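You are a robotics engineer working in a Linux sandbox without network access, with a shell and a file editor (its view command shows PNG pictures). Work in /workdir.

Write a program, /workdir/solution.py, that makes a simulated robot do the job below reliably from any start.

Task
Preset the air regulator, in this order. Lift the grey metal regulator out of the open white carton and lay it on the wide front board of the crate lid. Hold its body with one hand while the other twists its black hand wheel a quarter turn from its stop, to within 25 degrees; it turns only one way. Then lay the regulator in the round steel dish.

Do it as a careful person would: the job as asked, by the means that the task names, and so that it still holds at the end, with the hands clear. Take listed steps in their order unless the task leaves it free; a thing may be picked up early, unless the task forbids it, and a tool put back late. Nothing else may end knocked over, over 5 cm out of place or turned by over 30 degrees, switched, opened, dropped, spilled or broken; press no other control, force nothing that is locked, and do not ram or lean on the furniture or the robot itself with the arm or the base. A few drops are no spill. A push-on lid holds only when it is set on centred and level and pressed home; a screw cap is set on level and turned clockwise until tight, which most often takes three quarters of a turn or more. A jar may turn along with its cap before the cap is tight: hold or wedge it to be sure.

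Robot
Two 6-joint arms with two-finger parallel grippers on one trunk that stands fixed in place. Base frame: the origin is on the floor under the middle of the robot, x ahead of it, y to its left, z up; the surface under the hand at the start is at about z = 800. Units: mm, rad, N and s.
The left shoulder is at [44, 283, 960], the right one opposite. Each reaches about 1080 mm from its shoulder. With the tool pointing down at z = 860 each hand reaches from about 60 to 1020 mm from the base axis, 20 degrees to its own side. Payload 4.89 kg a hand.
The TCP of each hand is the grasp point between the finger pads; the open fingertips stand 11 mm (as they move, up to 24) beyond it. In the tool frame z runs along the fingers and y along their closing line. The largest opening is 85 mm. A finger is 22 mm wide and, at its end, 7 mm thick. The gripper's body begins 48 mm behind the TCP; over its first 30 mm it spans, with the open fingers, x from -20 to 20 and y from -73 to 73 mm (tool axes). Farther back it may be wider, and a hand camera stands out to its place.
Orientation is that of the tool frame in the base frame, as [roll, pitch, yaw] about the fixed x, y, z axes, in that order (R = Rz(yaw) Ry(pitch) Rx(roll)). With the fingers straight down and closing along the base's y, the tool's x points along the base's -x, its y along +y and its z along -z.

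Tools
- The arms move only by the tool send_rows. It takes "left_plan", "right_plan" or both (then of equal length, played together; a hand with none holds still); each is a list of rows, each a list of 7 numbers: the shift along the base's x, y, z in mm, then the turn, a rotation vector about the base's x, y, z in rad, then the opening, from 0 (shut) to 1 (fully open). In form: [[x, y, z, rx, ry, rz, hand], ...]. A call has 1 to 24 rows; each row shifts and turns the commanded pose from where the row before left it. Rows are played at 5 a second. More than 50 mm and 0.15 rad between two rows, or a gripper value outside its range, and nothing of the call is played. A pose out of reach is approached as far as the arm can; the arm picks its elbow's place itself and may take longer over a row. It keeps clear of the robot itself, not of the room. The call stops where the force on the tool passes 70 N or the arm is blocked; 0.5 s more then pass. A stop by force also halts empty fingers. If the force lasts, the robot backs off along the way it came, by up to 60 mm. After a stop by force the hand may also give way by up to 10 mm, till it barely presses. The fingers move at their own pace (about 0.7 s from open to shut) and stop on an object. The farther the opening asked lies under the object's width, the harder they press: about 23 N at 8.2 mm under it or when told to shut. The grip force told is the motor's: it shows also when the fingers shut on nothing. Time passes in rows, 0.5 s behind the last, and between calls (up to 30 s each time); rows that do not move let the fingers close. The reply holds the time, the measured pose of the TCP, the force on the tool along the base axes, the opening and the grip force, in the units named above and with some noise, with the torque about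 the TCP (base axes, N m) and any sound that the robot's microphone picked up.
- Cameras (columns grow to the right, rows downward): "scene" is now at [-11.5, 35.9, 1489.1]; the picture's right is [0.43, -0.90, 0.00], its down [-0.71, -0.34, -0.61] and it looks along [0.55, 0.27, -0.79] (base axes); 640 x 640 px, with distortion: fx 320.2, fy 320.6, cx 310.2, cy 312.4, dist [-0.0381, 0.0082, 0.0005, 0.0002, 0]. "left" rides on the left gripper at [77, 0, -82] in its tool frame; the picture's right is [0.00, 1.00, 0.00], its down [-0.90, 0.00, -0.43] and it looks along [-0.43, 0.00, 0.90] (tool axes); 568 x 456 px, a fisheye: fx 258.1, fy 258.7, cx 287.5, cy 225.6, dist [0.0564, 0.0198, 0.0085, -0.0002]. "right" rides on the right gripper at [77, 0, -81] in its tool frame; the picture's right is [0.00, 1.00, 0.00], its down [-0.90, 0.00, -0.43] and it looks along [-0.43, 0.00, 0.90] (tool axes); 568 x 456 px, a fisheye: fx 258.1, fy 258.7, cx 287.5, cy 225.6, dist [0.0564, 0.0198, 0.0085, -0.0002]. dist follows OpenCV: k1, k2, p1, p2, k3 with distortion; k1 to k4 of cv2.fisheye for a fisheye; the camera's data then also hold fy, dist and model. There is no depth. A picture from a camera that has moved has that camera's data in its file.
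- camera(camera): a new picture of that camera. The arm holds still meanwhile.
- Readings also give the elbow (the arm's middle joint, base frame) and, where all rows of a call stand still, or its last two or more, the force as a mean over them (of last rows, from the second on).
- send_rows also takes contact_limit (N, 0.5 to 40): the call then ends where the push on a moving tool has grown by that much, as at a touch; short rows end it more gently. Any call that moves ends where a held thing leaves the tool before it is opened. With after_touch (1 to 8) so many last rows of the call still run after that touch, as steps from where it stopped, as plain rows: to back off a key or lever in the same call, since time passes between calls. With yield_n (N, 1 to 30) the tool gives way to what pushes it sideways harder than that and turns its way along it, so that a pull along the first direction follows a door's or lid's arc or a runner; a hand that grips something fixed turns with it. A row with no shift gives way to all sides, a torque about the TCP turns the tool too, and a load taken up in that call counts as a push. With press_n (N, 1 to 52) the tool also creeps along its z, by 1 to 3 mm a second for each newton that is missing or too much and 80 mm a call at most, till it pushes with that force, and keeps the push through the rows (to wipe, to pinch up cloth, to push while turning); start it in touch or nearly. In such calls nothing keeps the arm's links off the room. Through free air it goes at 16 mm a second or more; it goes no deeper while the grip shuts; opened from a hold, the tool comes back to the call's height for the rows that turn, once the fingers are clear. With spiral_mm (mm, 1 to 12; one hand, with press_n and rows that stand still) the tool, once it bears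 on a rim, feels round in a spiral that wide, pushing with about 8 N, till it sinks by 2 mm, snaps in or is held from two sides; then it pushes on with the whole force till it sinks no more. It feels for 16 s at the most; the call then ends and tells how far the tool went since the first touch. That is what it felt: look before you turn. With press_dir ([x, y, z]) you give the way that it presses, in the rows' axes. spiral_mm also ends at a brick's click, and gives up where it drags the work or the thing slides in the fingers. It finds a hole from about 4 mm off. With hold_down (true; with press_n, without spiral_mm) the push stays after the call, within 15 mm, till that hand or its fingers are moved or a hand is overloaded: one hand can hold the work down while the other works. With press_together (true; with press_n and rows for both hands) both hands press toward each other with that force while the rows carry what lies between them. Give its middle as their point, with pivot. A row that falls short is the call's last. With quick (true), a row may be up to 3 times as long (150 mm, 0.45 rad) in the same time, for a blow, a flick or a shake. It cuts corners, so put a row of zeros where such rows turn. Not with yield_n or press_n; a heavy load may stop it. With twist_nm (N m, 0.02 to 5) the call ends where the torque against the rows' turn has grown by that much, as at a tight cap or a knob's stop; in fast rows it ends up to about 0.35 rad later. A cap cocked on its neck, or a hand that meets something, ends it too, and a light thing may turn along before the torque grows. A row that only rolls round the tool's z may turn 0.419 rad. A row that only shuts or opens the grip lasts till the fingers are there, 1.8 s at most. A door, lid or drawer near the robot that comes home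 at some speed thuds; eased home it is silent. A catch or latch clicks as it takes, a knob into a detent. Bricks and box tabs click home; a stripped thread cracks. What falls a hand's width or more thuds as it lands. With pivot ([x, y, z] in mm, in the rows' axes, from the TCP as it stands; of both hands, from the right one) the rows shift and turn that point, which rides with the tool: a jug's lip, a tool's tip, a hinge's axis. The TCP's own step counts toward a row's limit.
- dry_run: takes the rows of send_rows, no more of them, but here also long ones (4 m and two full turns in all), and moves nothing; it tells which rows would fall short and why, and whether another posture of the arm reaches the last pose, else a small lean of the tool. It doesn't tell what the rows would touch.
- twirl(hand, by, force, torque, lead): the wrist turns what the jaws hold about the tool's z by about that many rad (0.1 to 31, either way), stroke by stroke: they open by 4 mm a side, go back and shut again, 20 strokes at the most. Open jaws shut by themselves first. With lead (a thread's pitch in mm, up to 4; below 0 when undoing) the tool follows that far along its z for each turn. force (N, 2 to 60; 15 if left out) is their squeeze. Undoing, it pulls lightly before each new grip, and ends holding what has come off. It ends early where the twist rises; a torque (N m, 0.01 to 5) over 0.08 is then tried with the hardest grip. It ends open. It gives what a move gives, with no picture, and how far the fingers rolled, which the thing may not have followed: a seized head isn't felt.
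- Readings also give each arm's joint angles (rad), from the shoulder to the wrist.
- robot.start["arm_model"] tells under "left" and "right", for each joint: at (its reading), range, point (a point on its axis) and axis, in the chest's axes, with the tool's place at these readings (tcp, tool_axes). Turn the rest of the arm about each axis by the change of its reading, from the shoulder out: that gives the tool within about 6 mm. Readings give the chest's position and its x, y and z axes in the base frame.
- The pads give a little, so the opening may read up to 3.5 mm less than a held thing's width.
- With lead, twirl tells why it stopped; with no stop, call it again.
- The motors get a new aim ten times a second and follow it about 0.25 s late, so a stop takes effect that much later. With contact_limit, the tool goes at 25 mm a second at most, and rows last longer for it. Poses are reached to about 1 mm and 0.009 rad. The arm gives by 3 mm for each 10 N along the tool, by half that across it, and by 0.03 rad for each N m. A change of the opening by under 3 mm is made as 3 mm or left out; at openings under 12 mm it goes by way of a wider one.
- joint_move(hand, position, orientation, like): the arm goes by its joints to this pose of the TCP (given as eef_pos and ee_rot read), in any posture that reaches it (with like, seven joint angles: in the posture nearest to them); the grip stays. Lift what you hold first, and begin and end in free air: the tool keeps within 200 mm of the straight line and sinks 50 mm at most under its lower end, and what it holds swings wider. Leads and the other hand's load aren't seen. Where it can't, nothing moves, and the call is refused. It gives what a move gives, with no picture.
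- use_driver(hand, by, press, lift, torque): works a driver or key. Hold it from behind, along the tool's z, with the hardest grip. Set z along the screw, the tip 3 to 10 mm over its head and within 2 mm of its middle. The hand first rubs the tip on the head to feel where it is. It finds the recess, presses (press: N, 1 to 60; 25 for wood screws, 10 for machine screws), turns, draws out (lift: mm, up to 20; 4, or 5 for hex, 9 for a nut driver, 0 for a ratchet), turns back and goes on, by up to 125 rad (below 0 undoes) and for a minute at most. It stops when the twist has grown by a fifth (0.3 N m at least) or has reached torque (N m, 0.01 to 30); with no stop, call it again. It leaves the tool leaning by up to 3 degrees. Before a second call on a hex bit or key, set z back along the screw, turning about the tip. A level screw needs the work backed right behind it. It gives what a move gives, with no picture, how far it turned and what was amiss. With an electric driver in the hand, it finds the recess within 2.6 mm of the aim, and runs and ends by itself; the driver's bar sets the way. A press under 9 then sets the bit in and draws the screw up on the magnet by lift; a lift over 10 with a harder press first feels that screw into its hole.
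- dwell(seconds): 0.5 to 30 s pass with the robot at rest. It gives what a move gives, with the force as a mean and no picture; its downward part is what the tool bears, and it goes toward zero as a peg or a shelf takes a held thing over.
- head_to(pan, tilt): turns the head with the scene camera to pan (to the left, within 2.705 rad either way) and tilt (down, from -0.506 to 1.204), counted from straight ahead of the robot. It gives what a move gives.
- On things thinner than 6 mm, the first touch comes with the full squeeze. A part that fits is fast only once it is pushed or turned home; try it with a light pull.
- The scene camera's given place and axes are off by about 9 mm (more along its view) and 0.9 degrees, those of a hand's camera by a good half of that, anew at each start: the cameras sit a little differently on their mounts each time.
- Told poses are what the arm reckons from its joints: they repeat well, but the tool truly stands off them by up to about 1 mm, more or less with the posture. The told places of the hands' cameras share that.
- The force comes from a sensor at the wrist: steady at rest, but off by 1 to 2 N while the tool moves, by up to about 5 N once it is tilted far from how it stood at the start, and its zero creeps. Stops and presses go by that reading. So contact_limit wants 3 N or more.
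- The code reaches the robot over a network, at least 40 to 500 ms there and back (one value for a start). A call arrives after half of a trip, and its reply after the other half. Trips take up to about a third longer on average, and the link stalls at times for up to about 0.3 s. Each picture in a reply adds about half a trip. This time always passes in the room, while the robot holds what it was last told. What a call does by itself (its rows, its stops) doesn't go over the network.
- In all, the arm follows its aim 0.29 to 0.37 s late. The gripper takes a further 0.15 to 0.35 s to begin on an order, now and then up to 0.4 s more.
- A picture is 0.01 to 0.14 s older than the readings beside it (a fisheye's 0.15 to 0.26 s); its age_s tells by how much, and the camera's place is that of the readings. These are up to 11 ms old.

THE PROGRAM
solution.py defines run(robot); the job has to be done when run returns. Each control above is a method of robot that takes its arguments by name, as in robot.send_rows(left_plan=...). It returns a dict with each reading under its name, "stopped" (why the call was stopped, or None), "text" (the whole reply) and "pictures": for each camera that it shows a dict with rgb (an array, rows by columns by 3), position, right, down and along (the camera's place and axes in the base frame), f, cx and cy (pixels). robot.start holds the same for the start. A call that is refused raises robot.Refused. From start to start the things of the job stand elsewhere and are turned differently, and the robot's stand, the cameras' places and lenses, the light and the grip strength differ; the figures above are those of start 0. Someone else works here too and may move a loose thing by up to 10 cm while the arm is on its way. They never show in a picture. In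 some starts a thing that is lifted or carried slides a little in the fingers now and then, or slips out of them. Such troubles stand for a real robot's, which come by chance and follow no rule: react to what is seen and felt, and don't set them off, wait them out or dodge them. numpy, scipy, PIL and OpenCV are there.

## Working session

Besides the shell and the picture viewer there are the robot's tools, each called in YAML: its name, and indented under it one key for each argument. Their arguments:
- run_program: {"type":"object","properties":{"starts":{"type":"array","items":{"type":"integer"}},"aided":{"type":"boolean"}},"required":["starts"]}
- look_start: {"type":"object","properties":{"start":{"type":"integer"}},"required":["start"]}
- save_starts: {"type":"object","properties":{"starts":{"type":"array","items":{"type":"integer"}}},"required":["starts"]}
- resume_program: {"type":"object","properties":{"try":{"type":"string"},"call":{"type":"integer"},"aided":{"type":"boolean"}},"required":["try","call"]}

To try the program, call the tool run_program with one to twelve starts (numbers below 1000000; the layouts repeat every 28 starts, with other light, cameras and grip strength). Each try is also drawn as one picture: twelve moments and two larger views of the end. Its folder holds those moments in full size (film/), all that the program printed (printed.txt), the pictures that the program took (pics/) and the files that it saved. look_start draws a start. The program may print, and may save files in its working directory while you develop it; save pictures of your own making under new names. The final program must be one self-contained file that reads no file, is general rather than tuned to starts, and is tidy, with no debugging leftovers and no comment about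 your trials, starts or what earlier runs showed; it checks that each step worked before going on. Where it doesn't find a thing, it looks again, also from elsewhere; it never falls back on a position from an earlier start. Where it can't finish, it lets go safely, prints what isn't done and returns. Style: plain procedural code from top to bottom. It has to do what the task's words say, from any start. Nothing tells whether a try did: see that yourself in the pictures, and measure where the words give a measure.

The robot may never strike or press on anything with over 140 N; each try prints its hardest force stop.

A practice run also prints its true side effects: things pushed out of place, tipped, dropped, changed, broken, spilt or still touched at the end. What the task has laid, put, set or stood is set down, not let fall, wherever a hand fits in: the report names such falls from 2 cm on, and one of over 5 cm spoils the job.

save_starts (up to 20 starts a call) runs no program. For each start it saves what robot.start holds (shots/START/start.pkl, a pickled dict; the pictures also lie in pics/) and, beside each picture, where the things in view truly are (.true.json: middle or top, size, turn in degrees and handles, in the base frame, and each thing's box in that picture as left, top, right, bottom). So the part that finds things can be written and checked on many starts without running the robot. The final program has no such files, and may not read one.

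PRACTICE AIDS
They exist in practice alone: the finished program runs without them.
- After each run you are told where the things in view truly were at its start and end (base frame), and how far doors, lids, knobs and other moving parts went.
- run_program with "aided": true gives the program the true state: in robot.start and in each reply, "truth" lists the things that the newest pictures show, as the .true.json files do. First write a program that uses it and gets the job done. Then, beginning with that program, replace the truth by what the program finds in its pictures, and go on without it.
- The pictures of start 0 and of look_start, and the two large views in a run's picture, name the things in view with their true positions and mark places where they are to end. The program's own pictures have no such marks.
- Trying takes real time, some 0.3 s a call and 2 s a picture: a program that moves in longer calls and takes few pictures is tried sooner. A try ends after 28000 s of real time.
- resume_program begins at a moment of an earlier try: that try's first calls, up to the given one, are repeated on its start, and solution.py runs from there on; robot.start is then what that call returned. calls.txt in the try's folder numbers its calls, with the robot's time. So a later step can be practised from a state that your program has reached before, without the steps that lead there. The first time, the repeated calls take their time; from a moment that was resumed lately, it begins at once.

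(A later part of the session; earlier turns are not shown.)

```bash
cd /workdir && cat mk.sh && wc dev/*.py && cat dev/p1_vision.py
```

```text
#!/bin/bash
cd /workdir
if [ "$1" = final ]; then cat dev/p1_vision.py dev/p2_motion.py > solution.py; else cat dev/p1_vision.py dev/p2_motion.py dev/log.py $1 > solution.py; fi
python3 -c "import ast;ast.parse(open('solution.py').read())"
   66   650  4182 dev/a1.py
   42   114  2007 dev/ba.py
   63   447  3146 dev/base.py
   15   110   978 dev/e1.py
   15   102   770 dev/e2.py
   26   146   967 dev/e3.py
   31    96  2075 dev/ev.py
   57   161  4001 dev/fingers.py
   55   173  3322 dev/fitdims.py
   55   130  2881 dev/geo.py
   69   535  3995 dev/log.py
   14    54   741 dev/mont.py
  373  2196 16560 dev/p1_vision.py
  475  2530 19574 dev/p2_motion.py
   17    57   890 dev/t.py
 1373  7501 66089 total
"""Preset the air regulator: carton -> front board -> quarter turn of the wheel -> steel dish.

Poses are 4 x 4 matrices in the base frame (mm). The regulator's own frame has its origin in the
middle of the metal body, x along its axis toward the hand wheel and z through a flat face.
"""
import itertools
import math

import cv2
import numpy as np
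from scipy.optimize import least_squares
from scipy.spatial.transform import Rotation

X, Y, Z = np.eye(3)

LID_Z = 800.0           # the crate lid; the heights that matter are measured or felt
BOARD_Z = LID_Z + 17.0
BOARD_DEPTH = 250.0
BLOCK = 26.0            # half the side of the regulator's square block
WHEEL_X = 95.0          # middle of the hand wheel along the regulator's axis
WHEEL_RADIUS = 20.0
DISH_RADIUS = 74.0
DISH_HEIGHT = 42.0

# Straight edges of one half of the open gripper as its own camera sees them (tool frame):
# both ends, and the number of points to measure on each.
GRIPPER_EDGES = [
    ((9.9, 8.4, -48.2), (9.9, 14.0, -48.2), 4),
    ((17.0, 22.3, -57.3), (16.7, 29.5, -48.8), 8),
    ((-11.0, 42.6, -20.1), (-11.0, 42.6, 4.4), 10),
    ((-4.6, 42.6, 11.0), (6.4, 42.6, 11.0), 6),
    ((10.3, 43.0, 8.4), (10.6, 48.7, 8.2), 5),
    ((7.0, 55.9, -2.2), (6.8, 56.1, -18.9), 8),
    ((7.0, 61.3, -31.1), (6.9, 66.0, -32.8), 4),
    ((12.2, 66.1, -34.7), (12.2, 69.6, -34.8), 3),
    ((11.8, 73.6, -44.3), (11.6, 71.8, -59.4), 8),
]


# ---------------------------------------------------------------- geometry

def unit(v):
    return v / np.linalg.norm(v, axis=-1, keepdims=True)


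def pose(position=(0, 0, 0), axes=np.eye(3)):
    T = np.eye(4)
    T[:3, :3], T[:3, 3] = axes, position
    return T


def turn(axis, degrees):
    return pose(axes=Rotation.from_rotvec(unit(axis) * math.radians(degrees)).as_matrix())


def inverse(T):
    return np.linalg.inv(T)


def apply(T, points):
    return np.asarray(points, float) @ T[:3, :3].T + T[:3, 3]


def heading(T):
    """Compass direction of the frame's x axis, 0 to 360 degrees."""
    return math.degrees(math.atan2(T[1, 0], T[0, 0])) % 360


def apart(A, B):
    """Distance (mm) and angle (degrees) between two poses."""
    angle = Rotation.from_matrix(A[:3, :3].T @ B[:3, :3]).magnitude()
    return np.linalg.norm(A[:3, 3] - B[:3, 3]), math.degrees(angle)


def round_part(*rings):
    angles = np.linspace(0, 2 * np.pi, 24, endpoint=False)
    return np.array([[x, r * np.cos(a), r * np.sin(a)] for x, r in rings for a in angles])


def square_part(*rings):
    corners = [(1, 0.88), (0.96, 0.96), (0.88, 1)]
    return np.array([[x, r * a * sy, r * b * sz] for x, r in rings for a, b in corners
                     for sy in (-1, 1) for sz in (-1, 1)])


# Convex parts of the regulator: cap, block, flange, bonnet, stem and hand wheel.
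REGULATOR = [
    round_part((-62.5, 14.2), (-41, 16.6)),
    square_part((-41, 23.5), (-38.5, BLOCK), (-5.5, BLOCK), (-3, 23.5)),
    round_part((-3, 25.5), (7, 25.5)),
    round_part((7, 19.5), (55, 16)),
    round_part((55, 3), (90, 3)),
    round_part((90, WHEEL_RADIUS), (100, WHEEL_RADIUS)),
]


# ---------------------------------------------------------------- pictures

def make_view(picture, mount, tool, opening):
    """A hand camera's picture with its true pose and its maps of lightness and greyness.

    Both maps are relative to the wood, which fills most of any picture: wood has lightness 1 and
    greyness 0, bare metal has greyness near 1, whatever the exposure and the colour cast.
    """
    rgb = cv2.GaussianBlur(picture["rgb"].astype(np.float32), (0, 0), 0.7)
    red, blue, light = rgb[..., 0], rgb[..., 2], rgb.mean(2)
    lit = (light > 0.6 * np.percentile(light, 85)) & (red < 250)
    tint = np.percentile(blue[lit] / (red[lit] + 1), 35)
    level = np.percentile(light, 80)
    axes = np.column_stack([picture[k] for k in ("right", "down", "along")])
    return dict(lens=picture, camera=pose(picture["position"], axes) @ mount, tool=tool,
                opening=opening, light=light / level,
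                grey=((blue - tint * red) / (0.27 * (red + 0.1 * level))).astype(np.float32))


def project(view, points):
    lens = view["lens"]
    x, y, z = np.moveaxis(apply(inverse(view["camera"]), points), -1, 0)
    radius = np.hypot(x, y) + 1e-9
    angle = np.arctan2(radius, z)
    scale = angle * np.polyval([*lens["dist"][3::-1], 1], angle ** 2) / radius
    return np.stack([lens["f"] * x * scale + lens["cx"], lens["fy"] * y * scale + lens["cy"]], -1)


def sample(image, pixels):
    pixels = pixels.astype(np.float32)
    return cv2.remap(image, pixels[..., 0], pixels[..., 1], cv2.INTER_LINEAR,
                     borderMode=cv2.BORDER_REPLICATE)


def in_picture(view, points):
    rows, columns = view["light"].shape
    u, v = np.moveaxis(project(view, points), -1, 0)
    inside = (u > 4) & (u < columns - 5) & (v > 4) & (v < rows - 5)
    return inside & (np.hypot(u - columns / 2, v - rows / 2) < 0.54 * columns)


def fingertip(opening):
    """How far the fingertips stand beyond the TCP."""
    return float(np.interp(opening, [0, 38, 50, 64, 85], [24, 22, 21, 18, 11]))


def in_sight(view, points):
    """Which points lie in the picture and are not hidden by the camera's own gripper."""
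    to_tool = inverse(view["tool"])
    eye, local = apply(to_tool, view["camera"][:3, 3]), apply(to_tool, points)
    half, tip = view["opening"] / 2, fingertip(view["opening"])
    seen = in_picture(view, points)
    for plane in (-12, 0, 12):
        share = (eye[0] - plane) / np.maximum(eye[0] - local[..., 0], 1e-6)
        y = abs(eye[1] + share * (local[..., 1] - eye[1]))
        z = eye[2] + share * (local[..., 2] - eye[2])
        pad = (z < tip + 2) & (y > half - 2) & (y < half + 16)
        links = (z < tip - 34) & (y > 0.7 * half - 8) & (y < 80)
        palm = (z < -42) & (y < 80)
        seen &= ~((share < 1) & (pad | links | palm))
    return seen


def from_above(view, height, span=400.0, step=2.0):
    """The picture laid on a level plane: the plane's points, where they are seen, both maps."""
    ticks = np.arange(-span, span + 1, step)
    x, y = np.meshgrid(view["camera"][0, 3] + ticks, view["camera"][1, 3] + ticks)
    points = np.stack([x, y, np.full_like(x, height)], -1)
    pixels = project(view, points)
    return points, in_sight(view, points), sample(view["light"], pixels), sample(view["grey"], pixels)


# ---------------------------------------------------------------- fitting outlines to edges

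def pixels_and_normals(view, points, tangents):
    pixels = project(view, points)
    along = unit(project(view, points + 0.1 * tangents) - pixels)
    return pixels, np.stack([along[..., 1], -along[..., 0]], -1)


def nearest_edges(maps, pixels, normals, reach):
    """For each outline point: the offset (px) to the best edge along its normal, and its contrast."""
    offsets = np.arange(-reach - 2, reach + 2.01, 0.25)
    line = pixels[:, None] + offsets[None, :, None] * normals[:, None]
    side = 1.5 * np.stack([-normals[:, 1], normals[:, 0]], -1)[:, None]
    profile = sum(sample(maps, line + k * side) for k in (-1, 0, 1)).reshape(*line.shape[:2], -1) / 3
    contrast = np.linalg.norm(profile[:, 8:] - profile[:, :-8], axis=2)
    offsets, middle = offsets[5:-5], contrast[:, 1:-1]
    peaks = middle * ((middle >= contrast[:, 2:]) & (middle >= contrast[:, :-2]))
    best = np.argmax(np.sqrt(peaks) * np.exp(-0.5 * (offsets / reach) ** 2), axis=1)
    return offsets[best], peaks[np.arange(len(best)), best]


def fit_outline(view, maps, outline, start, spread, reaches):
    """Move a model from `start` until its outline lies on the picture's edges.

    `outline(view, T)` gives points and tangents in the model's frame. `spread` says how far the
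    model may be off, along (mm) and about (degrees) its axes. Returns the pose and the share of
    the outline that lies on an edge.
    """
    def moved(v):
        return start @ pose(v[:3], Rotation.from_rotvec(np.radians(v[3:])).as_matrix())

    def misfit(v):
        off = ((project(view, apply(moved(v), points)) - targets) * normals).sum(1)
        robust = np.sign(off) * np.sqrt(np.log1p((off / (0.25 * reach)) ** 2))
        return np.r_[weights * robust, v / spread]

    v = np.zeros(6)
    for reach in (*reaches, None):
        T = moved(v)
        points, tangents = outline(view, T)
        if len(points) < 25:
            return T, 0.0
        pixels, normals = pixels_and_normals(view, apply(T, points), tangents @ T[:3, :3].T)
        offsets, contrast = nearest_edges(maps, pixels, normals, reach or 3)
        weights = np.clip(contrast / 0.1, 0, 1)
        if reach is None:
            return T, float(np.mean(weights * (abs(offsets) <= 1.25)))
        targets = pixels + offsets[:, None] * normals
        v = least_squares(misfit, v, method="lm", max_nfev=60).x


def colour_edges(view):
    return np.dstack([view["light"], 0.3 * view["grey"] * np.minimum(view["light"], 1)])


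def gripper_outline(view, T):
    points = np.vstack([np.linspace(a, b, n) for a, b, n in GRIPPER_EDGES])
    tangents = np.vstack([np.tile(unit(np.subtract(b, a)), (n, 1)) for a, b, n in GRIPPER_EDGES])
    points = np.vstack([points, points * [1, -1, 1]])
    tangents = np.vstack([tangents, tangents * [-1, 1, -1]])
    keep = in_picture(view, apply(T, points))
    return points[keep], tangents[keep]


def find_mount(view):
    """How the camera truly sits against its told pose, from where it sees the open gripper."""
    tool = view["tool"]
    points, tangents = gripper_outline(view, tool)
    points = apply(tool, points)
    normals = pixels_and_normals(view, points, tangents @ tool[:3, :3].T)[1]
    across, deep = np.arange(-12, 12.1, 1.5), np.arange(-24, 24.1, 2)
    shifts = np.array(list(itertools.product(across, across, deep))) @ view["camera"][:3, :3].T
    pixels = project(view, points + shifts[:, None])
    light = cv2.GaussianBlur(view["light"], (0, 0), 1.3)
    darker_inside = sample(light, pixels + 3 * normals) - sample(light, pixels - 3 * normals)
    best = shifts[np.clip(darker_inside, -0.2, 0.2).mean(1).argmax()]
    seen, support = fit_outline(view, view["light"], gripper_outline, pose(best) @ tool,
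                                np.array([6, 6, 6, 0.35, 0.35, 0.35]), (4, 3, 2.5))
    return inverse(view["camera"]) @ tool @ inverse(seen) @ view["camera"], support


def regulator_outline(view, T):
    """The silhouette of the union of the regulator's parts, as far as it is in sight."""
    eye = apply(inverse(T), view["camera"][:3, 3])
    ahead = unit(-eye)
    right = unit(np.cross(ahead, X))
    screen = np.column_stack([right, np.cross(ahead, right)])

    def flat(p):
        return (p - eye) @ screen / ((p - eye) @ ahead)[:, None] * np.linalg.norm(eye)

    hulls = [part[cv2.convexHull(flat(part).astype(np.float32), returnPoints=False)[:, 0]]
             for part in REGULATOR]
    points, tangents = [], []
    for hull in hulls:
        loop = np.vstack([hull, hull[:1]])
        run = np.r_[0, np.cumsum(np.linalg.norm(np.diff(flat(loop), axis=0), axis=1))]
        marks = np.arange(0, run[-1], 2.5)
        along = np.column_stack([np.interp(marks, run, c) for c in loop.T])
        keep = in_sight(view, apply(T, along))
        for other in hulls:
            if other is not hull:
                corners = flat(other)
                sides = unit(np.roll(corners, -1, 0) - corners)
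                d = flat(along)[:, None] - corners
                keep &= (sides[:, 0] * d[..., 1] - sides[:, 1] * d[..., 0]).min(1) < -1.5
        points.append(along[keep])
        tangents.append(np.diff(loop, axis=0)[np.searchsorted(run, marks, "right") - 1][keep])
    return np.vstack(points), unit(np.vstack(tangents))


def looks_like_regulator(view, T):
    """0 to 1: grey, light metal on top of the body and a black wheel where the pose puts them."""
    body = [(x, y, z) for x, z in ((-52, 15), (-33, 26), (-22, 26), (-11, 26), (20, 18), (33, 17), (46, 16))
            for y in (-5, 0, 5)]
    wheel = [(WHEEL_X, y, z) for y, z in ((-9, 12), (0, 10), (9, 12))]
    body, wheel = (apply(T, p)[in_sight(view, apply(T, p))] for p in (body, wheel))
    if len(body) < 9:
        return 0.0
    pixels = project(view, body)[None]
    metal = np.mean((sample(view["grey"], pixels) > 0.3) & (sample(view["light"], pixels) > 0.25))
    if len(wheel) == 0:
        return 0.85 * metal
    return metal * (1.0 if sample(view["light"], project(view, wheel)[None]).min() < 0.4 else 0.5)


def fit_regulator(view, starts, spread):
    """The best fit from any of these starting poses, and its score from 0 to 1."""
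    maps, fits = colour_edges(view), []
    for start in starts:
        T, support = fit_outline(view, maps, regulator_outline, start, np.array(spread), (12, 8, 5, 4, 3))
        fits.append((T, support * looks_like_regulator(view, T)))
    return max(fits, key=lambda fit: fit[1])


def regulator_guesses(view, height):
    """Level poses at which the picture shows a patch of metal with the regulator's shape."""
    points, seen, light, grey = from_above(view, height + 15)
    metal = np.clip(grey, 0, 0.7) / 0.7 * np.clip(light / 0.5, 0, 1) * seen
    metal = cv2.GaussianBlur(metal.astype(np.float32), (0, 0), 1)
    ticks = np.arange(-120, 121, 2.0)
    x, y = np.meshgrid(ticks, ticks)
    found = []
    for yaw in range(0, 360, 10):
        along, across, _ = np.moveaxis(apply(turn(Z, -yaw), np.stack([x, y, 0 * x], -1)), -1, 0)
        half = np.interp(along, [-63, -61, -42, -40, 6, 8, 54, 56], [-99, 13, 15, 24, 24, 18, 15, -99])
        body = abs(across) < half
        halo = np.interp(along, [-76, -74, -52, -50, 16, 18, 104, 106], [-99, 28, 28, 40, 40, 32, 28, -99])
        around = (abs(across) < halo) & (abs(across) > half + 4)
        score = cv2.filter2D(metal, -1, (body / body.sum() - around / around.sum()).astype(np.float32))
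        for _ in range(3):
            _, top, _, (column, row) = cv2.minMaxLoc(score)
            found.append((top, pose(points[row, column] - 15 * Z) @ turn(Z, yaw)))
            cv2.circle(score, (column, row), 25, -1, -1)
    guesses = []
    for top, T in sorted(found, key=lambda f: -f[0]):
        if top > 0.15 and all(apart(T, G)[0] > 30 or apart(T, G)[1] > 35 for G in guesses):
            guesses.append(T)
    return guesses[:6]


def dish_outline(view, T):
    angles = np.linspace(0, 2 * np.pi, 120, endpoint=False)
    radial = np.column_stack([np.cos(angles), np.sin(angles), 0 * angles])
    keep = in_sight(view, apply(T, DISH_RADIUS * radial))
    return DISH_RADIUS * radial[keep], np.cross(Z, radial)[keep]


def fit_dish(view):
    """The middle of the dish's rim as a pose, and a score from 0 to 1."""
    points, seen, light, grey = from_above(view, BOARD_Z + DISH_HEIGHT, span=460)
    steel = (np.clip(grey, 0, 0.7) / 0.7 * np.clip(light / 0.25, 0, 1)).astype(np.float32)
    radius = np.hypot(*np.meshgrid(*[np.arange(-100, 101, 2.0)] * 2))

    def mean_over(inner, outer):
        ring = ((radius >= inner) & (radius < outer)).astype(np.float32)
        area = cv2.filter2D(seen.astype(np.float32), -1, ring, borderType=cv2.BORDER_CONSTANT)
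        total = cv2.filter2D(steel * seen, -1, ring, borderType=cv2.BORDER_CONSTANT)
        return total / np.maximum(area, 1), area / ring.sum()

    (inside, share), (outside, _) = mean_over(40, DISH_RADIUS - 2), mean_over(DISH_RADIUS + 2, 90)
    score = ((inside - outside) * (share > 0.55)).astype(np.float32)
    maps, fits = colour_edges(view), []
    for _ in range(3):
        _, top, _, (column, row) = cv2.minMaxLoc(score)
        cv2.circle(score, (column, row), 30, -1, -1)
        T, support = fit_outline(view, maps, dish_outline, pose(points[row, column]),
                                 np.array([10, 10, 3, 0.05, 0.05, 0.05]), (10, 6, 4, 3))
        fits.append((T, support * min(1.0, max(top, 0.0) / 0.5)))
    return max(fits, key=lambda fit: fit[1])


def find_board(view):
    """x of the middle of the front board, from where the wood begins in front of the robot."""
    points, seen, light, grey = from_above(view, BOARD_Z, span=250)
    wood = (seen & (grey < 0.45) & (light > 0.45)).astype(np.uint8)
    wood = cv2.morphologyEx(wood, cv2.MORPH_OPEN, np.ones((5, 15), np.uint8))
    first = wood.argmax(1)
    rows = np.flatnonzero((first > 5) & seen[np.arange(len(first)), first - 5])
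    if len(rows) < 40:
        return None
    edge = points[rows, first[rows], 0]
    if np.median(abs(edge - np.median(edge))) > 15:
        return None
    return float(np.median(edge)) + BOARD_DEPTH / 2
```

```bash
cd /workdir && cat dev/p2_motion.py && cat dev/log.py && cat dev/ev.py
```

```text
# ---------------------------------------------------------------- moving the arms

HANDS = ("left", "right")
SIDE = {"left": 1, "right": -1}
WRIST_BEHIND_TCP = 242.0
WRIST_LINK = 100.0
ARM_OFFSET = 134.0      # of the wrist, sideways from the arm's upright axis
FULL_STRETCH = 811.0    # upper arm and forearm, a little short of straight

state = {}              # newest readings; each hand's commanded pose, opening and camera mount


def remember(reply):
    state["now"] = reply
    return reply


def tool_pose(hand):
    now = state["now"]
    return pose(now[hand + "_eef_pos"], Rotation.from_euler("xyz", now[hand + "_ee_rot"]).as_matrix())


def width(hand):
    return state["now"][hand + "_width"]


def pointing_down(camera_heading):
    """Fingers straight down, with the hand's camera standing out in this compass direction."""
    return turn(Z, camera_heading) @ turn(X, 180)


def stretch(hand, T):
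    """The distance that upper arm and forearm must span for this tool pose."""
    wrist = apply(T, -WRIST_BEHIND_TCP * Z) - state["shoulder"][hand]
    swing = math.atan2(wrist[1], wrist[0])
    swing += SIDE[hand] * math.asin(min(1.0, ARM_OFFSET / math.hypot(*wrist[:2])))
    hinge = np.array([-math.sin(swing), math.cos(swing), 0])
    span = wrist - WRIST_LINK * unit(np.cross(T[:3, 2], hinge))
    return np.linalg.norm(span - hinge * (span @ hinge))


def leaned(hand, T, about=None):
    """The pose, leaned toward the shoulder by as little as brings it within reach."""
    about = pose(T[:3, 3] if about is None else about)
    axis = np.cross(T[:3, 3] - state["shoulder"][hand], Z)
    for degrees in np.arange(0, 45, 0.25):
        result = about @ turn(axis, degrees) @ inverse(about) @ T
        if stretch(hand, result) < FULL_STRETCH:
            break
    return result


def raised(T, height):
    return pose(height * Z) @ T


def move(robot, hand, *way, opening=None, step=40.0, **limits):
    """Go through the poses in straight lines. True if the last one was reached without a stop."""
    if opening is not None:
        state["opening"][hand] = opening
    rows, here = [], state["aim"][hand]
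    for goal in way:
        shift = goal[:3, 3] - here[:3, 3]
        spin = Rotation.from_matrix(goal[:3, :3] @ here[:3, :3].T).as_rotvec()
        count = max(1, math.ceil(np.linalg.norm(shift) / step), math.ceil(np.linalg.norm(spin) / 0.12))
        rows += [[*(shift / count).tolist(), *(spin / count).tolist(), state["opening"][hand] / 85]] * count
        here = goal
    for first in range(0, len(rows), 24):
        reply = remember(robot.send_rows(**{hand + "_plan": rows[first:first + 24]}, **limits))
        if reply["stopped"]:
            break
    distance, angle = apart(tool_pose(hand), here)
    reached = not reply["stopped"] and distance < 6 and angle < 3
    state["aim"][hand] = here if reached else tool_pose(hand)
    return reached


def travel(robot, hand, goal, clear_z, **options):
    """Rise to the height `clear_z`, cross over and come down to the goal.

    The wrist turns the way round that never points the camera away from the robot, where its
    last joint ends.
    """
    start, way = state["aim"][hand], []
    if start[2, 3] < clear_z - 1:
        way.append(leaned(hand, raised(start, clear_z - start[2, 3])))
    over = leaned(hand, raised(goal, max(0.0, clear_z - goal[2, 3])))
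    if abs(heading(goal) - heading(start)) > 120:
        middle = ((way[0] if way else start)[:3, 3] + over[:3, 3]) / 2
        way.append(leaned(hand, pose(middle) @ pointing_down((heading(goal) + heading(start)) / 2)))
    way += [over, goal] if goal[2, 3] < clear_z - 1 else [goal]
    return move(robot, hand, *way, **options)


def set_fingers(robot, hand, opening):
    """Open or shut the fingers (mm) and give the width at which they came to rest."""
    move(robot, hand, state["aim"][hand], opening=opening)
    return width(hand)


def withdraw(robot, hand, distance=70.0):
    """Draw the hand straight back along its fingers."""
    return move(robot, hand, leaned(hand, state["aim"][hand] @ pose(-distance * Z)), step=20)


def park(robot, hand, beside=0.0):
    """Take the hand up and out to its own side, clear of the other hand's work at y = `beside`."""
    y = SIDE[hand] * max(330.0, SIDE[hand] * beside + 320.0)
    return travel(robot, hand, pose((480, y, 1040)) @ pointing_down(180 - 90 * SIDE[hand]), 1000, opening=85)


def look(robot, hand):
    remember(robot.dwell(seconds=0.5))
    picture = robot.camera(camera=hand)["pictures"][hand]
    return make_view(picture, state["mount"][hand], tool_pose(hand), width(hand))


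def look_at(robot, hand, point, height):
    """Hold the hand that high over the point, its camera on the outer side, and take a picture."""
    T = pose(point) @ pointing_down(180 - 90 * SIDE[hand]) @ pose((-35, 0, -height))
    travel(robot, hand, leaned(hand, T, about=point), 960, opening=85)
    return look(robot, hand)


# ---------------------------------------------------------------- finding things

SURE = 0.42             # the least score at which a fit counts as found


def survey(robot):
    """Calibrate both hand cameras and find the front board and the dish."""
    calibrated, board, dish = set(), None, None
    for x, y, z in ((500, 220, 1080), (420, 180, 1000), (560, 420, 1080), (440, 480, 1040)):
        for hand in HANDS:
            travel(robot, hand, pose((x, SIDE[hand] * y, z)) @ pointing_down(180), 1000, opening=85)
            view = look(robot, hand)
            if hand not in calibrated:
                mount, support = find_mount(view)
                if support < 0.7:
                    continue
                calibrated.add(hand)
                state["mount"][hand] = mount
                view["camera"] = view["camera"] @ mount
            board = board or find_board(view)
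            rim, score = fit_dish(view)
            if score > (dish[1] if dish else SURE):
                dish = (rim, score)
        if len(calibrated) == 2 and board and dish:
            return board, dish[0]
    return None, None


def settle_level(view, T):
    """Fit again as lying flat, if the regulator nearly does: that pins its height down better."""
    level = pose(T[:3, 3]) @ turn(Z, heading(T))
    if abs(T[2, 0]) > 0.09 or abs(T[2, 1]) > 0.17:
        return T
    return fit_regulator(view, [level], (5, 5, 5, 0.01, 0.01, 3))[0]


def see_regulator(view, expected=None):
    """The regulator's pose in this picture, or None."""
    T, score = None, 0.0
    if expected is not None:
        T, score = fit_regulator(view, [expected], (6, 6, 6, 6, 5, 5))
    if score < SURE + 0.15:
        guesses = regulator_guesses(view, BOARD_Z + BLOCK - 5) + ([] if T is None else [T])
        if guesses:
            T, score = fit_regulator(view, guesses, (10, 10, 12, 12, 8, 8))
    return settle_level(view, T) if score > SURE else None


def find_regulator(robot, hand, places):
    """Look at one place after the other until the regulator is seen."""
    for x, y in places:
        T = see_regulator(look_at(robot, hand, np.array([x, y, BOARD_Z + BLOCK]), 190))
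        if T is not None:
            return T
    return None


def around(point, radius=130.0):
    return [(point[0] + radius * i, point[1] + radius * j) for i, j in ((0, 0), (0, 1), (0, -1), (-1, 0), (1, 0))]


# ---------------------------------------------------------------- grasping and setting down

def body_grasp(regulator, in_carton, lean=0.0):
    """The tool in the regulator's frame, across the block near the centre of weight.

    In the carton the knuckles must stay over its edge, and the fingertips over the ports.
    """
    cap_side = 90 <= (heading(regulator) + 180) % 360 + 25 and (heading(regulator) + 180) % 360 <= 245
    place = (-8, 0, 31) if in_carton else (1, 0, 13)
    return pose(place) @ turn(Y, -lean) @ pointing_down(180 if cap_side else 0)


def reach_for(robot, hand, regulator, grasp, opening):
    """Bring the open fingers round the regulator, aiming anew from just above it.

    Returns its pose as last seen, or None if it has gone or the way down is blocked.
    """
    hover = 80.0 - grasp[2, 3]
    clear_z = regulator[2, 3] + 120
    for _ in range(4):
        if not travel(robot, hand, leaned(hand, raised(regulator @ grasp, hover)), clear_z, opening=opening):
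            return None
        seen = see_regulator(look(robot, hand), regulator)
        if seen is None or apart(seen, regulator)[0] > 20:
            return None
        distance, angle = apart(seen @ grasp, regulator @ grasp)
        regulator, clear_z = seen, 0.0
        if distance < 4 and angle < 3:
            break
    else:
        return None
    goal = regulator @ grasp
    way = [leaned(hand, raised(goal, height)) for height in (hover - 3, hover / 2, 0)]
    if not move(robot, hand, *way, step=5, contact_limit=6) and apart(tool_pose(hand), way[-1])[0] > 4:
        withdraw(robot, hand)
        return None
    return regulator


def grip_body(robot, hand, regulator, in_carton, lean=0.0):
    """Shut the hand on the regulator's block. Returns the regulator in the tool frame, or None."""
    opening = 61 if in_carton else 72
    regulator = reach_for(robot, hand, regulator, body_grasp(regulator, in_carton, lean), opening)
    if regulator is None:
        return None
    if abs(set_fingers(robot, hand, 0) - 2 * BLOCK) > 3.5:
        set_fingers(robot, hand, opening)
        withdraw(robot, hand)
        return None
    held = inverse(tool_pose(hand)) @ regulator
    across = np.sign(held[1, 1]) * Y
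    along = unit(held[:3, 0] * [1, 0, 1])
    return pose(held[:3, 3] * [1, 0, 1], np.column_stack([along, across, np.cross(along, across)]))


def holding(hand):
    return width(hand) > 2 * BLOCK - 6


def check_hold(view, held):
    """Where the regulator now sits in the fingers (tool frame): it may have slid or tipped."""
    expected = view["tool"] @ held
    starts = [expected @ pose((x, 0, z)) @ turn(Y, tip) for x, z, tip in
              ((0, 0, 0), (8, 0, 0), (-8, 0, 0), (0, -8, 0), (0, -3, 12), (0, -3, -12))]
    T, score = fit_regulator(view, starts, (8, 1, 8, 0.5, 10, 0.5))
    return inverse(view["tool"]) @ T if score > SURE - 0.1 else held


def set_down(robot, hand, goal):
    """Lower the tool to the goal until the load is borne, let go and draw back."""
    if not move(robot, hand, leaned(hand, raised(goal, 10)), step=5, contact_limit=4):
        if not holding(hand) or tool_pose(hand)[2, 3] > goal[2, 3] + 14:
            return False
    elif move(robot, hand, leaned(hand, raised(goal, -15)), step=2, contact_limit=4) or not holding(hand):
        return False
    set_fingers(robot, hand, 68)
    withdraw(robot, hand)
    return True


# ---------------------------------------------------------------- the three steps

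def work_spot(board, dish):
    """The regulator's pose in the middle of the board, wheel to the right, well off the dish."""
    y = max(90.0, dish[1, 3] + 300) if dish[1, 3] < 90 else min(90.0, dish[1, 3] - 260)
    return pose((board, y, BOARD_Z + BLOCK)) @ turn(Z, 270)


def lay_on_board(robot, places, spot, board):
    """Fetch the regulator with the left hand and lay it at the spot. True once it lies there."""
    carton = None
    for _ in range(8):
        regulator = find_regulator(robot, "left", places)
        if regulator is None:
            return False
        places = around(regulator[:3, 3])[:1] + places
        in_carton = regulator[0, 3] > board + BOARD_DEPTH / 2
        held = grip_body(robot, "left", regulator, in_carton)
        if held is None:
            continue
        start = state["aim"]["left"]
        lift = [leaned("left", raised(start, height)) for height in (12, 40, 88)]
        over = raised(spot, 55) @ inverse(held)
        if move(robot, "left", *lift, step=15) and travel(robot, "left", over, start[2, 3] + 88, step=30):
            held = check_hold(look(robot, "left"), held)
            goal = spot @ inverse(held)
            if holding("left") and move(robot, "left", raised(goal, 40)) and set_down(robot, "left", goal):
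                return True
        let_go(robot, "left")
        places = around(tool_pose("left")[:3, 3]) + places
    return False


def let_go(robot, hand):
    """Open the hand without dropping anything: what it still holds is lowered to rest first."""
    remember(robot.dwell(seconds=1.0))
    if holding(hand) and state["opening"][hand] == 0:
        here = state["aim"][hand]
        move(robot, hand, raised(here, min(0.0, LID_Z + 20 - here[2, 3])), step=3, contact_limit=4)
    set_fingers(robot, hand, 62)
    withdraw(robot, hand, 50)


def wheel_grasp(regulator, roll, back=0.0):
    """The tool across the wheel's rim, leaning away from the body and rolled about the wheel's axis."""
    return (regulator @ pose(WHEEL_X * X) @ turn(-X, roll) @ turn(Y, 20)
            @ pose((15 + back) * Z) @ pointing_down(0))


def twist_wheel(robot, regulator, turned):
    """Turn the wheel on to a quarter turn, in short strokes that keep the fingers off the board.

    Angles count clockwise as seen from the wheel's end. Returns the angle reached.
    """
    def roll_now():
        fingers = inverse(regulator)[:3, :3] @ tool_pose("right")[:3, 1]
        return math.degrees(math.atan2(fingers[2], -fingers[1]))

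    def roll_to(roll, **limits):
        arc = np.linspace(roll_now(), roll, 7)[1:]
        return move(robot, "right", *[wheel_grasp(regulator, a) for a in arc], **limits)

    if not travel(robot, "right", wheel_grasp(regulator, 0, 45), regulator[2, 3] + 130, opening=54):
        return turned
    seen, score = fit_regulator(look(robot, "right"), [regulator], (4, 2, 1.5, 0.1, 0.5, 1.5))
    if score < SURE - 0.1 or apart(seen, regulator)[0] > 10:
        return turned
    regulator = seen
    way = wheel_grasp(regulator, 0, 42), wheel_grasp(regulator, 0)
    if not move(robot, "right", *way, step=5, contact_limit=6):
        return turned
    sense = -1 if turned < 0 else 1
    for _ in range(8):
        stroke = sense * min(31.0, 90 - abs(turned))
        if abs(stroke) < 4 or not roll_to(-stroke / 2):
            break
        if abs(set_fingers(robot, "right", 0) - 2 * WHEEL_RADIUS) > 4 or not holding("left"):
            break
        before = roll_now()
        free = roll_to(stroke / 2, twist_nm=0.45)
        if abs(width("right") - 2 * WHEEL_RADIUS) > 4:
            break
        turned += roll_now() - before
        set_fingers(robot, "right", 54)
        if not free and abs(turned) < 20:
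            sense, turned = -sense, 0.0
    set_fingers(robot, "right", 54)
    roll_to(0)
    return turned


def preset_wheel(robot, spot, board):
    """Hold the body on the board with the left hand and turn the wheel with the right."""
    turned, places = 0.0, around(spot[:3, 3])
    for _ in range(8):
        regulator = find_regulator(robot, "left", places)
        if regulator is None:
            return None
        places = around(regulator[:3, 3])
        handy = (abs(regulator[0, 3] - board) < 105 and abs(heading(regulator) - 270) < 40
                 and regulator[2, 2] > 0.99 and abs(regulator[2, 3] - BOARD_Z - BLOCK) < 10)
        if not handy:
            if not lay_on_board(robot, places, spot, board):
                return None
            places = around(spot[:3, 3])
            continue
        held = grip_body(robot, "left", regulator, False, lean=10)
        if held is None:
            continue
        regulator = tool_pose("left") @ held
        turned = twist_wheel(robot, regulator, turned)
        withdraw(robot, "right")
        park(robot, "right", regulator[1, 3])
        set_fingers(robot, "left", 68)
        withdraw(robot, "left")
        if abs(abs(turned) - 90) < 8:
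            return regulator
    return None


def find_dish(robot, hand, places):
    for x, y in places:
        rim, score = fit_dish(look_at(robot, hand, np.array([x, y, BOARD_Z]), 220))
        if score > SURE:
            return rim
    return None


def resting_in(dish):
    """The regulator is longer than the dish: its block lies on the floor, its stem on the rim."""
    return pose(dish[:3, 3]) @ turn(Z, 270) @ pose((3, 0, 33.5 - DISH_HEIGHT)) @ turn(Y, -9)


def lay_in_dish(robot, regulator, dish):
    """Carry the regulator to the dish with the hand that reaches both best. True once it lies in it."""
    hand = min(HANDS, key=lambda h: max(np.linalg.norm(T[:3, 3] - state["shoulder"][h]) for T in (regulator, dish)))
    other = HANDS[1 - HANDS.index(hand)]
    park(robot, other, SIDE[other] * max(SIDE[other] * T[1, 3] for T in (regulator, dish)))
    places = around(regulator[:3, 3])
    for _ in range(8):
        regulator = find_regulator(robot, hand, places)
        if regulator is None:
            return False
        places = around(regulator[:3, 3])
        if np.linalg.norm((regulator - dish)[:2, 3]) < 140:
            dish = find_dish(robot, hand, around(dish[:3, 3]))
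            if dish is None:
                return False
            offset = (regulator - dish)[:3, 3]
            if np.linalg.norm(offset[:2]) < 25 and offset[2] < 5:
                return True
        held = grip_body(robot, hand, regulator, False)
        if held is None:
            continue
        laid = False
        for _ in range(4):
            over = leaned(hand, raised(resting_in(dish), 55) @ inverse(held))
            if not travel(robot, hand, over, over[2, 3], step=25) or not holding(hand):
                break
            view = look(robot, hand)
            held = check_hold(view, held)
            rim, score = fit_dish(view)
            if score < SURE - 0.15:
                break
            moved, dish = np.linalg.norm((rim - dish)[:2, 3]), rim
            if moved < 4:
                goal = resting_in(dish) @ inverse(held)
                laid = move(robot, hand, leaned(hand, raised(goal, 50))) and set_down(robot, hand, goal)
                break
        if not laid:
            let_go(robot, hand)
        places = around(tool_pose(hand)[:3, 3]) + places
    return False


def do_job(robot):
    """Returns None, or the part of the job that is not done."""
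    board, dish = survey(robot)
    if board is None:
        return "the board or the dish was not found, so nothing is done"
    spot = work_spot(board, dish)
    park(robot, "right", spot[1, 3])
    places = [(board + behind, y) for behind in (400, 220, 0) for y in (200, 0, 400)]
    if not lay_on_board(robot, places, spot, board):
        return "the regulator is not on the board, its wheel is not turned and it is not in the dish"
    regulator = preset_wheel(robot, spot, board)
    if regulator is None:
        return "the wheel is not at a quarter turn and the regulator is not in the dish"
    if not lay_in_dish(robot, regulator, dish):
        return "the regulator is not in the dish"
    return None


def run(robot):
    remember(robot.start)
    chest = np.array(robot.start["chest position"], float)
    state["shoulder"] = {h: chest + robot.start["arm_model"][h]["point"][0] for h in HANDS}
    state["aim"] = {h: tool_pose(h) for h in HANDS}
    state["opening"] = {h: 85 for h in HANDS}
    state["mount"] = {h: np.eye(4) for h in HANDS}
    try:
        undone = do_job(robot)
    except robot.Refused as refusal:
        undone = f"the job is unfinished, as a call was refused ({refusal})"
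    for hand in HANDS:
        if state["opening"][hand] == 0:
            let_go(robot, hand)
    print("Not done: " + undone if undone else "Done: the regulator is preset and lies in the dish.")


# ================= dev logging (not part of the final program)
import pickle as _pk, functools as _ft
np.set_printoptions(suppress=True, precision=1, linewidth=200)
_L = {'n': 0, 'T': {}, 'calls': 0}
class _Logged:
    def __init__(s, robot): s.r = robot; s.start = robot.start; s.Refused = robot.Refused
    def __getattr__(s, name):
        def call(**kw):
            r = getattr(s.r, name)(**kw); _L['calls'] += 1
            if name == 'camera':
                _L['n'] += 1
                d = dict(r); d['state'] = {k: v for k, v in state['now'].items() if k not in ('pictures', 'arm_model', 'truth')}
                d['mount'] = state['mount'][kw['camera']]; d['stack'] = list(_L['stack'])
                _pk.dump(d, open('p%02d.pkl' % _L['n'], 'wb'))
                _L['T'] = {t['name']: t for t in r.get('truth', [])}
            else:
                extra = [l for l in r['text'].split('\n') if 'sound' in l.lower() or 'heard' in l.lower()]
                if r['stopped'] or extra:
                    h = 'left' if 'left_plan' in kw else 'right'
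                    print('   #%d t=%.1f %s STOP %s' % (_L['calls'], r['t'], h, str(r['stopped'])[:95]), r[h + '_eef_pos'], 'F', r[h + '_force'], 'w', r[h + '_width'], extra)
            return r
        return call
def _true():
    t = _L['T'].get('air regulator'); w = _L['T'].get('regulator hand wheel')
    if not t: return None
    c = np.array(t['centre']); a = math.radians(t['yaw']); x = np.array([math.cos(a), math.sin(a), 0])
    if w: x = unit(-unit(np.array(w['axis'])) + 2 * unit(np.array(w['centre']) - c))
    y = unit(np.cross(Z, x)); return pose(c, np.column_stack([x, y, np.cross(x, y)]))
def _err(A, B):
    D = inverse(A) @ B; return np.r_[D[:3, 3], np.degrees(Rotation.from_matrix(D[:3, :3]).as_rotvec())]
def _desc(T):
    if T is None: return 'None'
    s = '%s h%.0f p%.0f r%.0f' % (T[:3, 3].round(0), heading(T), math.degrees(math.asin(T[2, 0])), math.degrees(math.asin(T[2, 1])))
    Tt = _true(); w = _L['T'].get('regulator hand wheel')
    return s + (' err %s' % _err(Tt, T) if Tt is not None else '') + (' wheel %.0f' % w['now'] if w else '')
_L['stack'] = []
def _wrap(name, report):
    f = globals()[name]
    @_ft.wraps(f)
    def g(*a, **k):
        _L['stack'].append(name)
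        try: out = f(*a, **k)
        finally: _L['stack'].pop()
        s = report(out, *a, **k)
        if s: print('#%d p%02d %s: %s' % (_L['calls'], _L['n'], name, s))
        return out
    globals()[name] = g
def _fr(o, *a, **k):
    _L['score'] = max(_L.get('score', 0), 0) * 0 + o[1]
    return None if _L['stack'][-1] in ('see_regulator', 'check_hold') else '%.2f %s' % (o[1], _desc(o[0]))
def _fd(o, *a, **k):
    t = _L['T'].get('parts dish')
    return '%.2f %s' % (o[1], o[0][:3, 3].round(0)) + (' err %s' % (o[0][:3, 3] - np.array(t['top']) - 28 * Z) if t else '')
_wrap('fit_regulator', _fr); _wrap('fit_dish', _fd)
_wrap('see_regulator', lambda o, *a, **k: '%.2f %s' % (_L.get('score', 0), _desc(o)))
_wrap('check_hold', lambda o, v, h: '%.2f %s slid %s' % (_L['score'], _desc(v['tool'] @ o), _err(h, o)))
_wrap('find_mount', lambda o, *a: '%.2f %s' % (o[1], _err(np.eye(4), o[0])))
_wrap('find_board', lambda o, *a: '%s true %s' % (o, _L['T'].get('front lid board', {}).get('top')))
_wrap('set_fingers', lambda o, r, h, op: op == 0 and '%s w %.1f F %s' % (h, o, state['now'][h + '_force']))
_wrap('move', lambda o, r, h, *w, **k: not o and not state['now']['stopped'] and 'NOT REACHED %s %s off %.1f %.1f %s' % (h, w[-1][:3, 3], *apart(tool_pose(h), w[-1]), state['now'][h + '_joint angles']))
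for _n in ('grip_body', 'set_down', 'lay_on_board', 'preset_wheel', 'lay_in_dish', 'reach_for'):
    _wrap(_n, lambda o, *a, **k: (o is None or o is False) and 'FAILED')
_wrap('twist_wheel', lambda o, *a, **k: 'turned %.1f' % o)
_wrap('let_go', lambda o, *a, **k: 'done')
for _n in ('survey', 'find_regulator', 'find_dish'): _wrap(_n, lambda o, *a, **k: None)
_run = run
def run(robot): _run(_Logged(robot))
import pickle,glob,sys,json,os,time
from p1_vision import *
from PIL import Image
def toolpose(st,h): return pose(st[h+'_eef_pos'],Rotation.from_euler('xyz',st[h+'_ee_rot']).as_matrix())
def startview(d,h,mount=np.eye(4)): return make_view(d['pictures'][h],mount,toolpose(d,h),d[h+'_width'])
def loadview(f,mounts):
    r=pickle.load(open(f,'rb')); h=list(r['pictures'])[0]
    if h=='scene': return None,None
    st=r['state']
    v=make_view(r['pictures'][h],mounts[h],toolpose(st,h),st[h+'_width']); v['hand']=h
    return v,{t['name']:t for t in r.get('truth',[])}
def truepose(T):
    if 'air regulator' not in T: return None
    t=T['air regulator']; c=np.array(t['centre']); w=T.get('regulator hand wheel')
    if w: x=unit(-unit(np.array(w['axis']))+2*unit(np.array(w['centre'])-c)+np.array([np.cos(np.radians(t['yaw'])),np.sin(np.radians(t['yaw'])),-w['axis'][2]])*(abs(w['axis'][2])<.2)*(w['axis'][1]*np.sin(np.radians(t['yaw']))+w['axis'][0]*np.cos(np.radians(t['yaw']))<0))
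    else: x=np.array([np.cos(np.radians(t['yaw'])),np.sin(np.radians(t['yaw'])),0])
    y=unit(np.cross(Z,x)); return pose(c,np.column_stack([x,y,np.cross(x,y)]))
def err(Tt,T):
    D=inverse(Tt)@T; return np.r_[D[:3,3],np.degrees(Rotation.from_matrix(D[:3,:3]).as_rotvec())]
def overlay(v,T,outl=regulator_outline,K=2,half=110):
    im=cv2.resize(v['lens']['rgb'],None,fx=K,fy=K,interpolation=cv2.INTER_CUBIC); im=(255*(im/255.)**.7).astype(np.uint8)
    uv=project(v,apply(T,outl(v,T)[0]))
    for p in uv: cv2.circle(im,tuple(((p+.5)*K-.5).round().astype(int).tolist()),1,(255,0,0),-1)
    c=(uv.max(0)+uv.min(0))/2 if len(uv) else np.array([284,228])
    return cv2.getRectSubPix(im,(2*half*K,2*half*K),tuple((c*K).tolist()))
def montage(ims,cols,out='/workdir/view/a.png',sc=1):
    while len(ims)%cols: ims.append(np.zeros_like(ims[0]))
    M=np.vstack([np.hstack(ims[i:i+cols]) for i in range(0,len(ims),cols)])
    if sc!=1: M=cv2.resize(M,None,fx=sc,fy=sc,interpolation=cv2.INTER_AREA)
    Image.fromarray(M).save(out)
np.set_printoptions(suppress=True,precision=1,linewidth=200)
```

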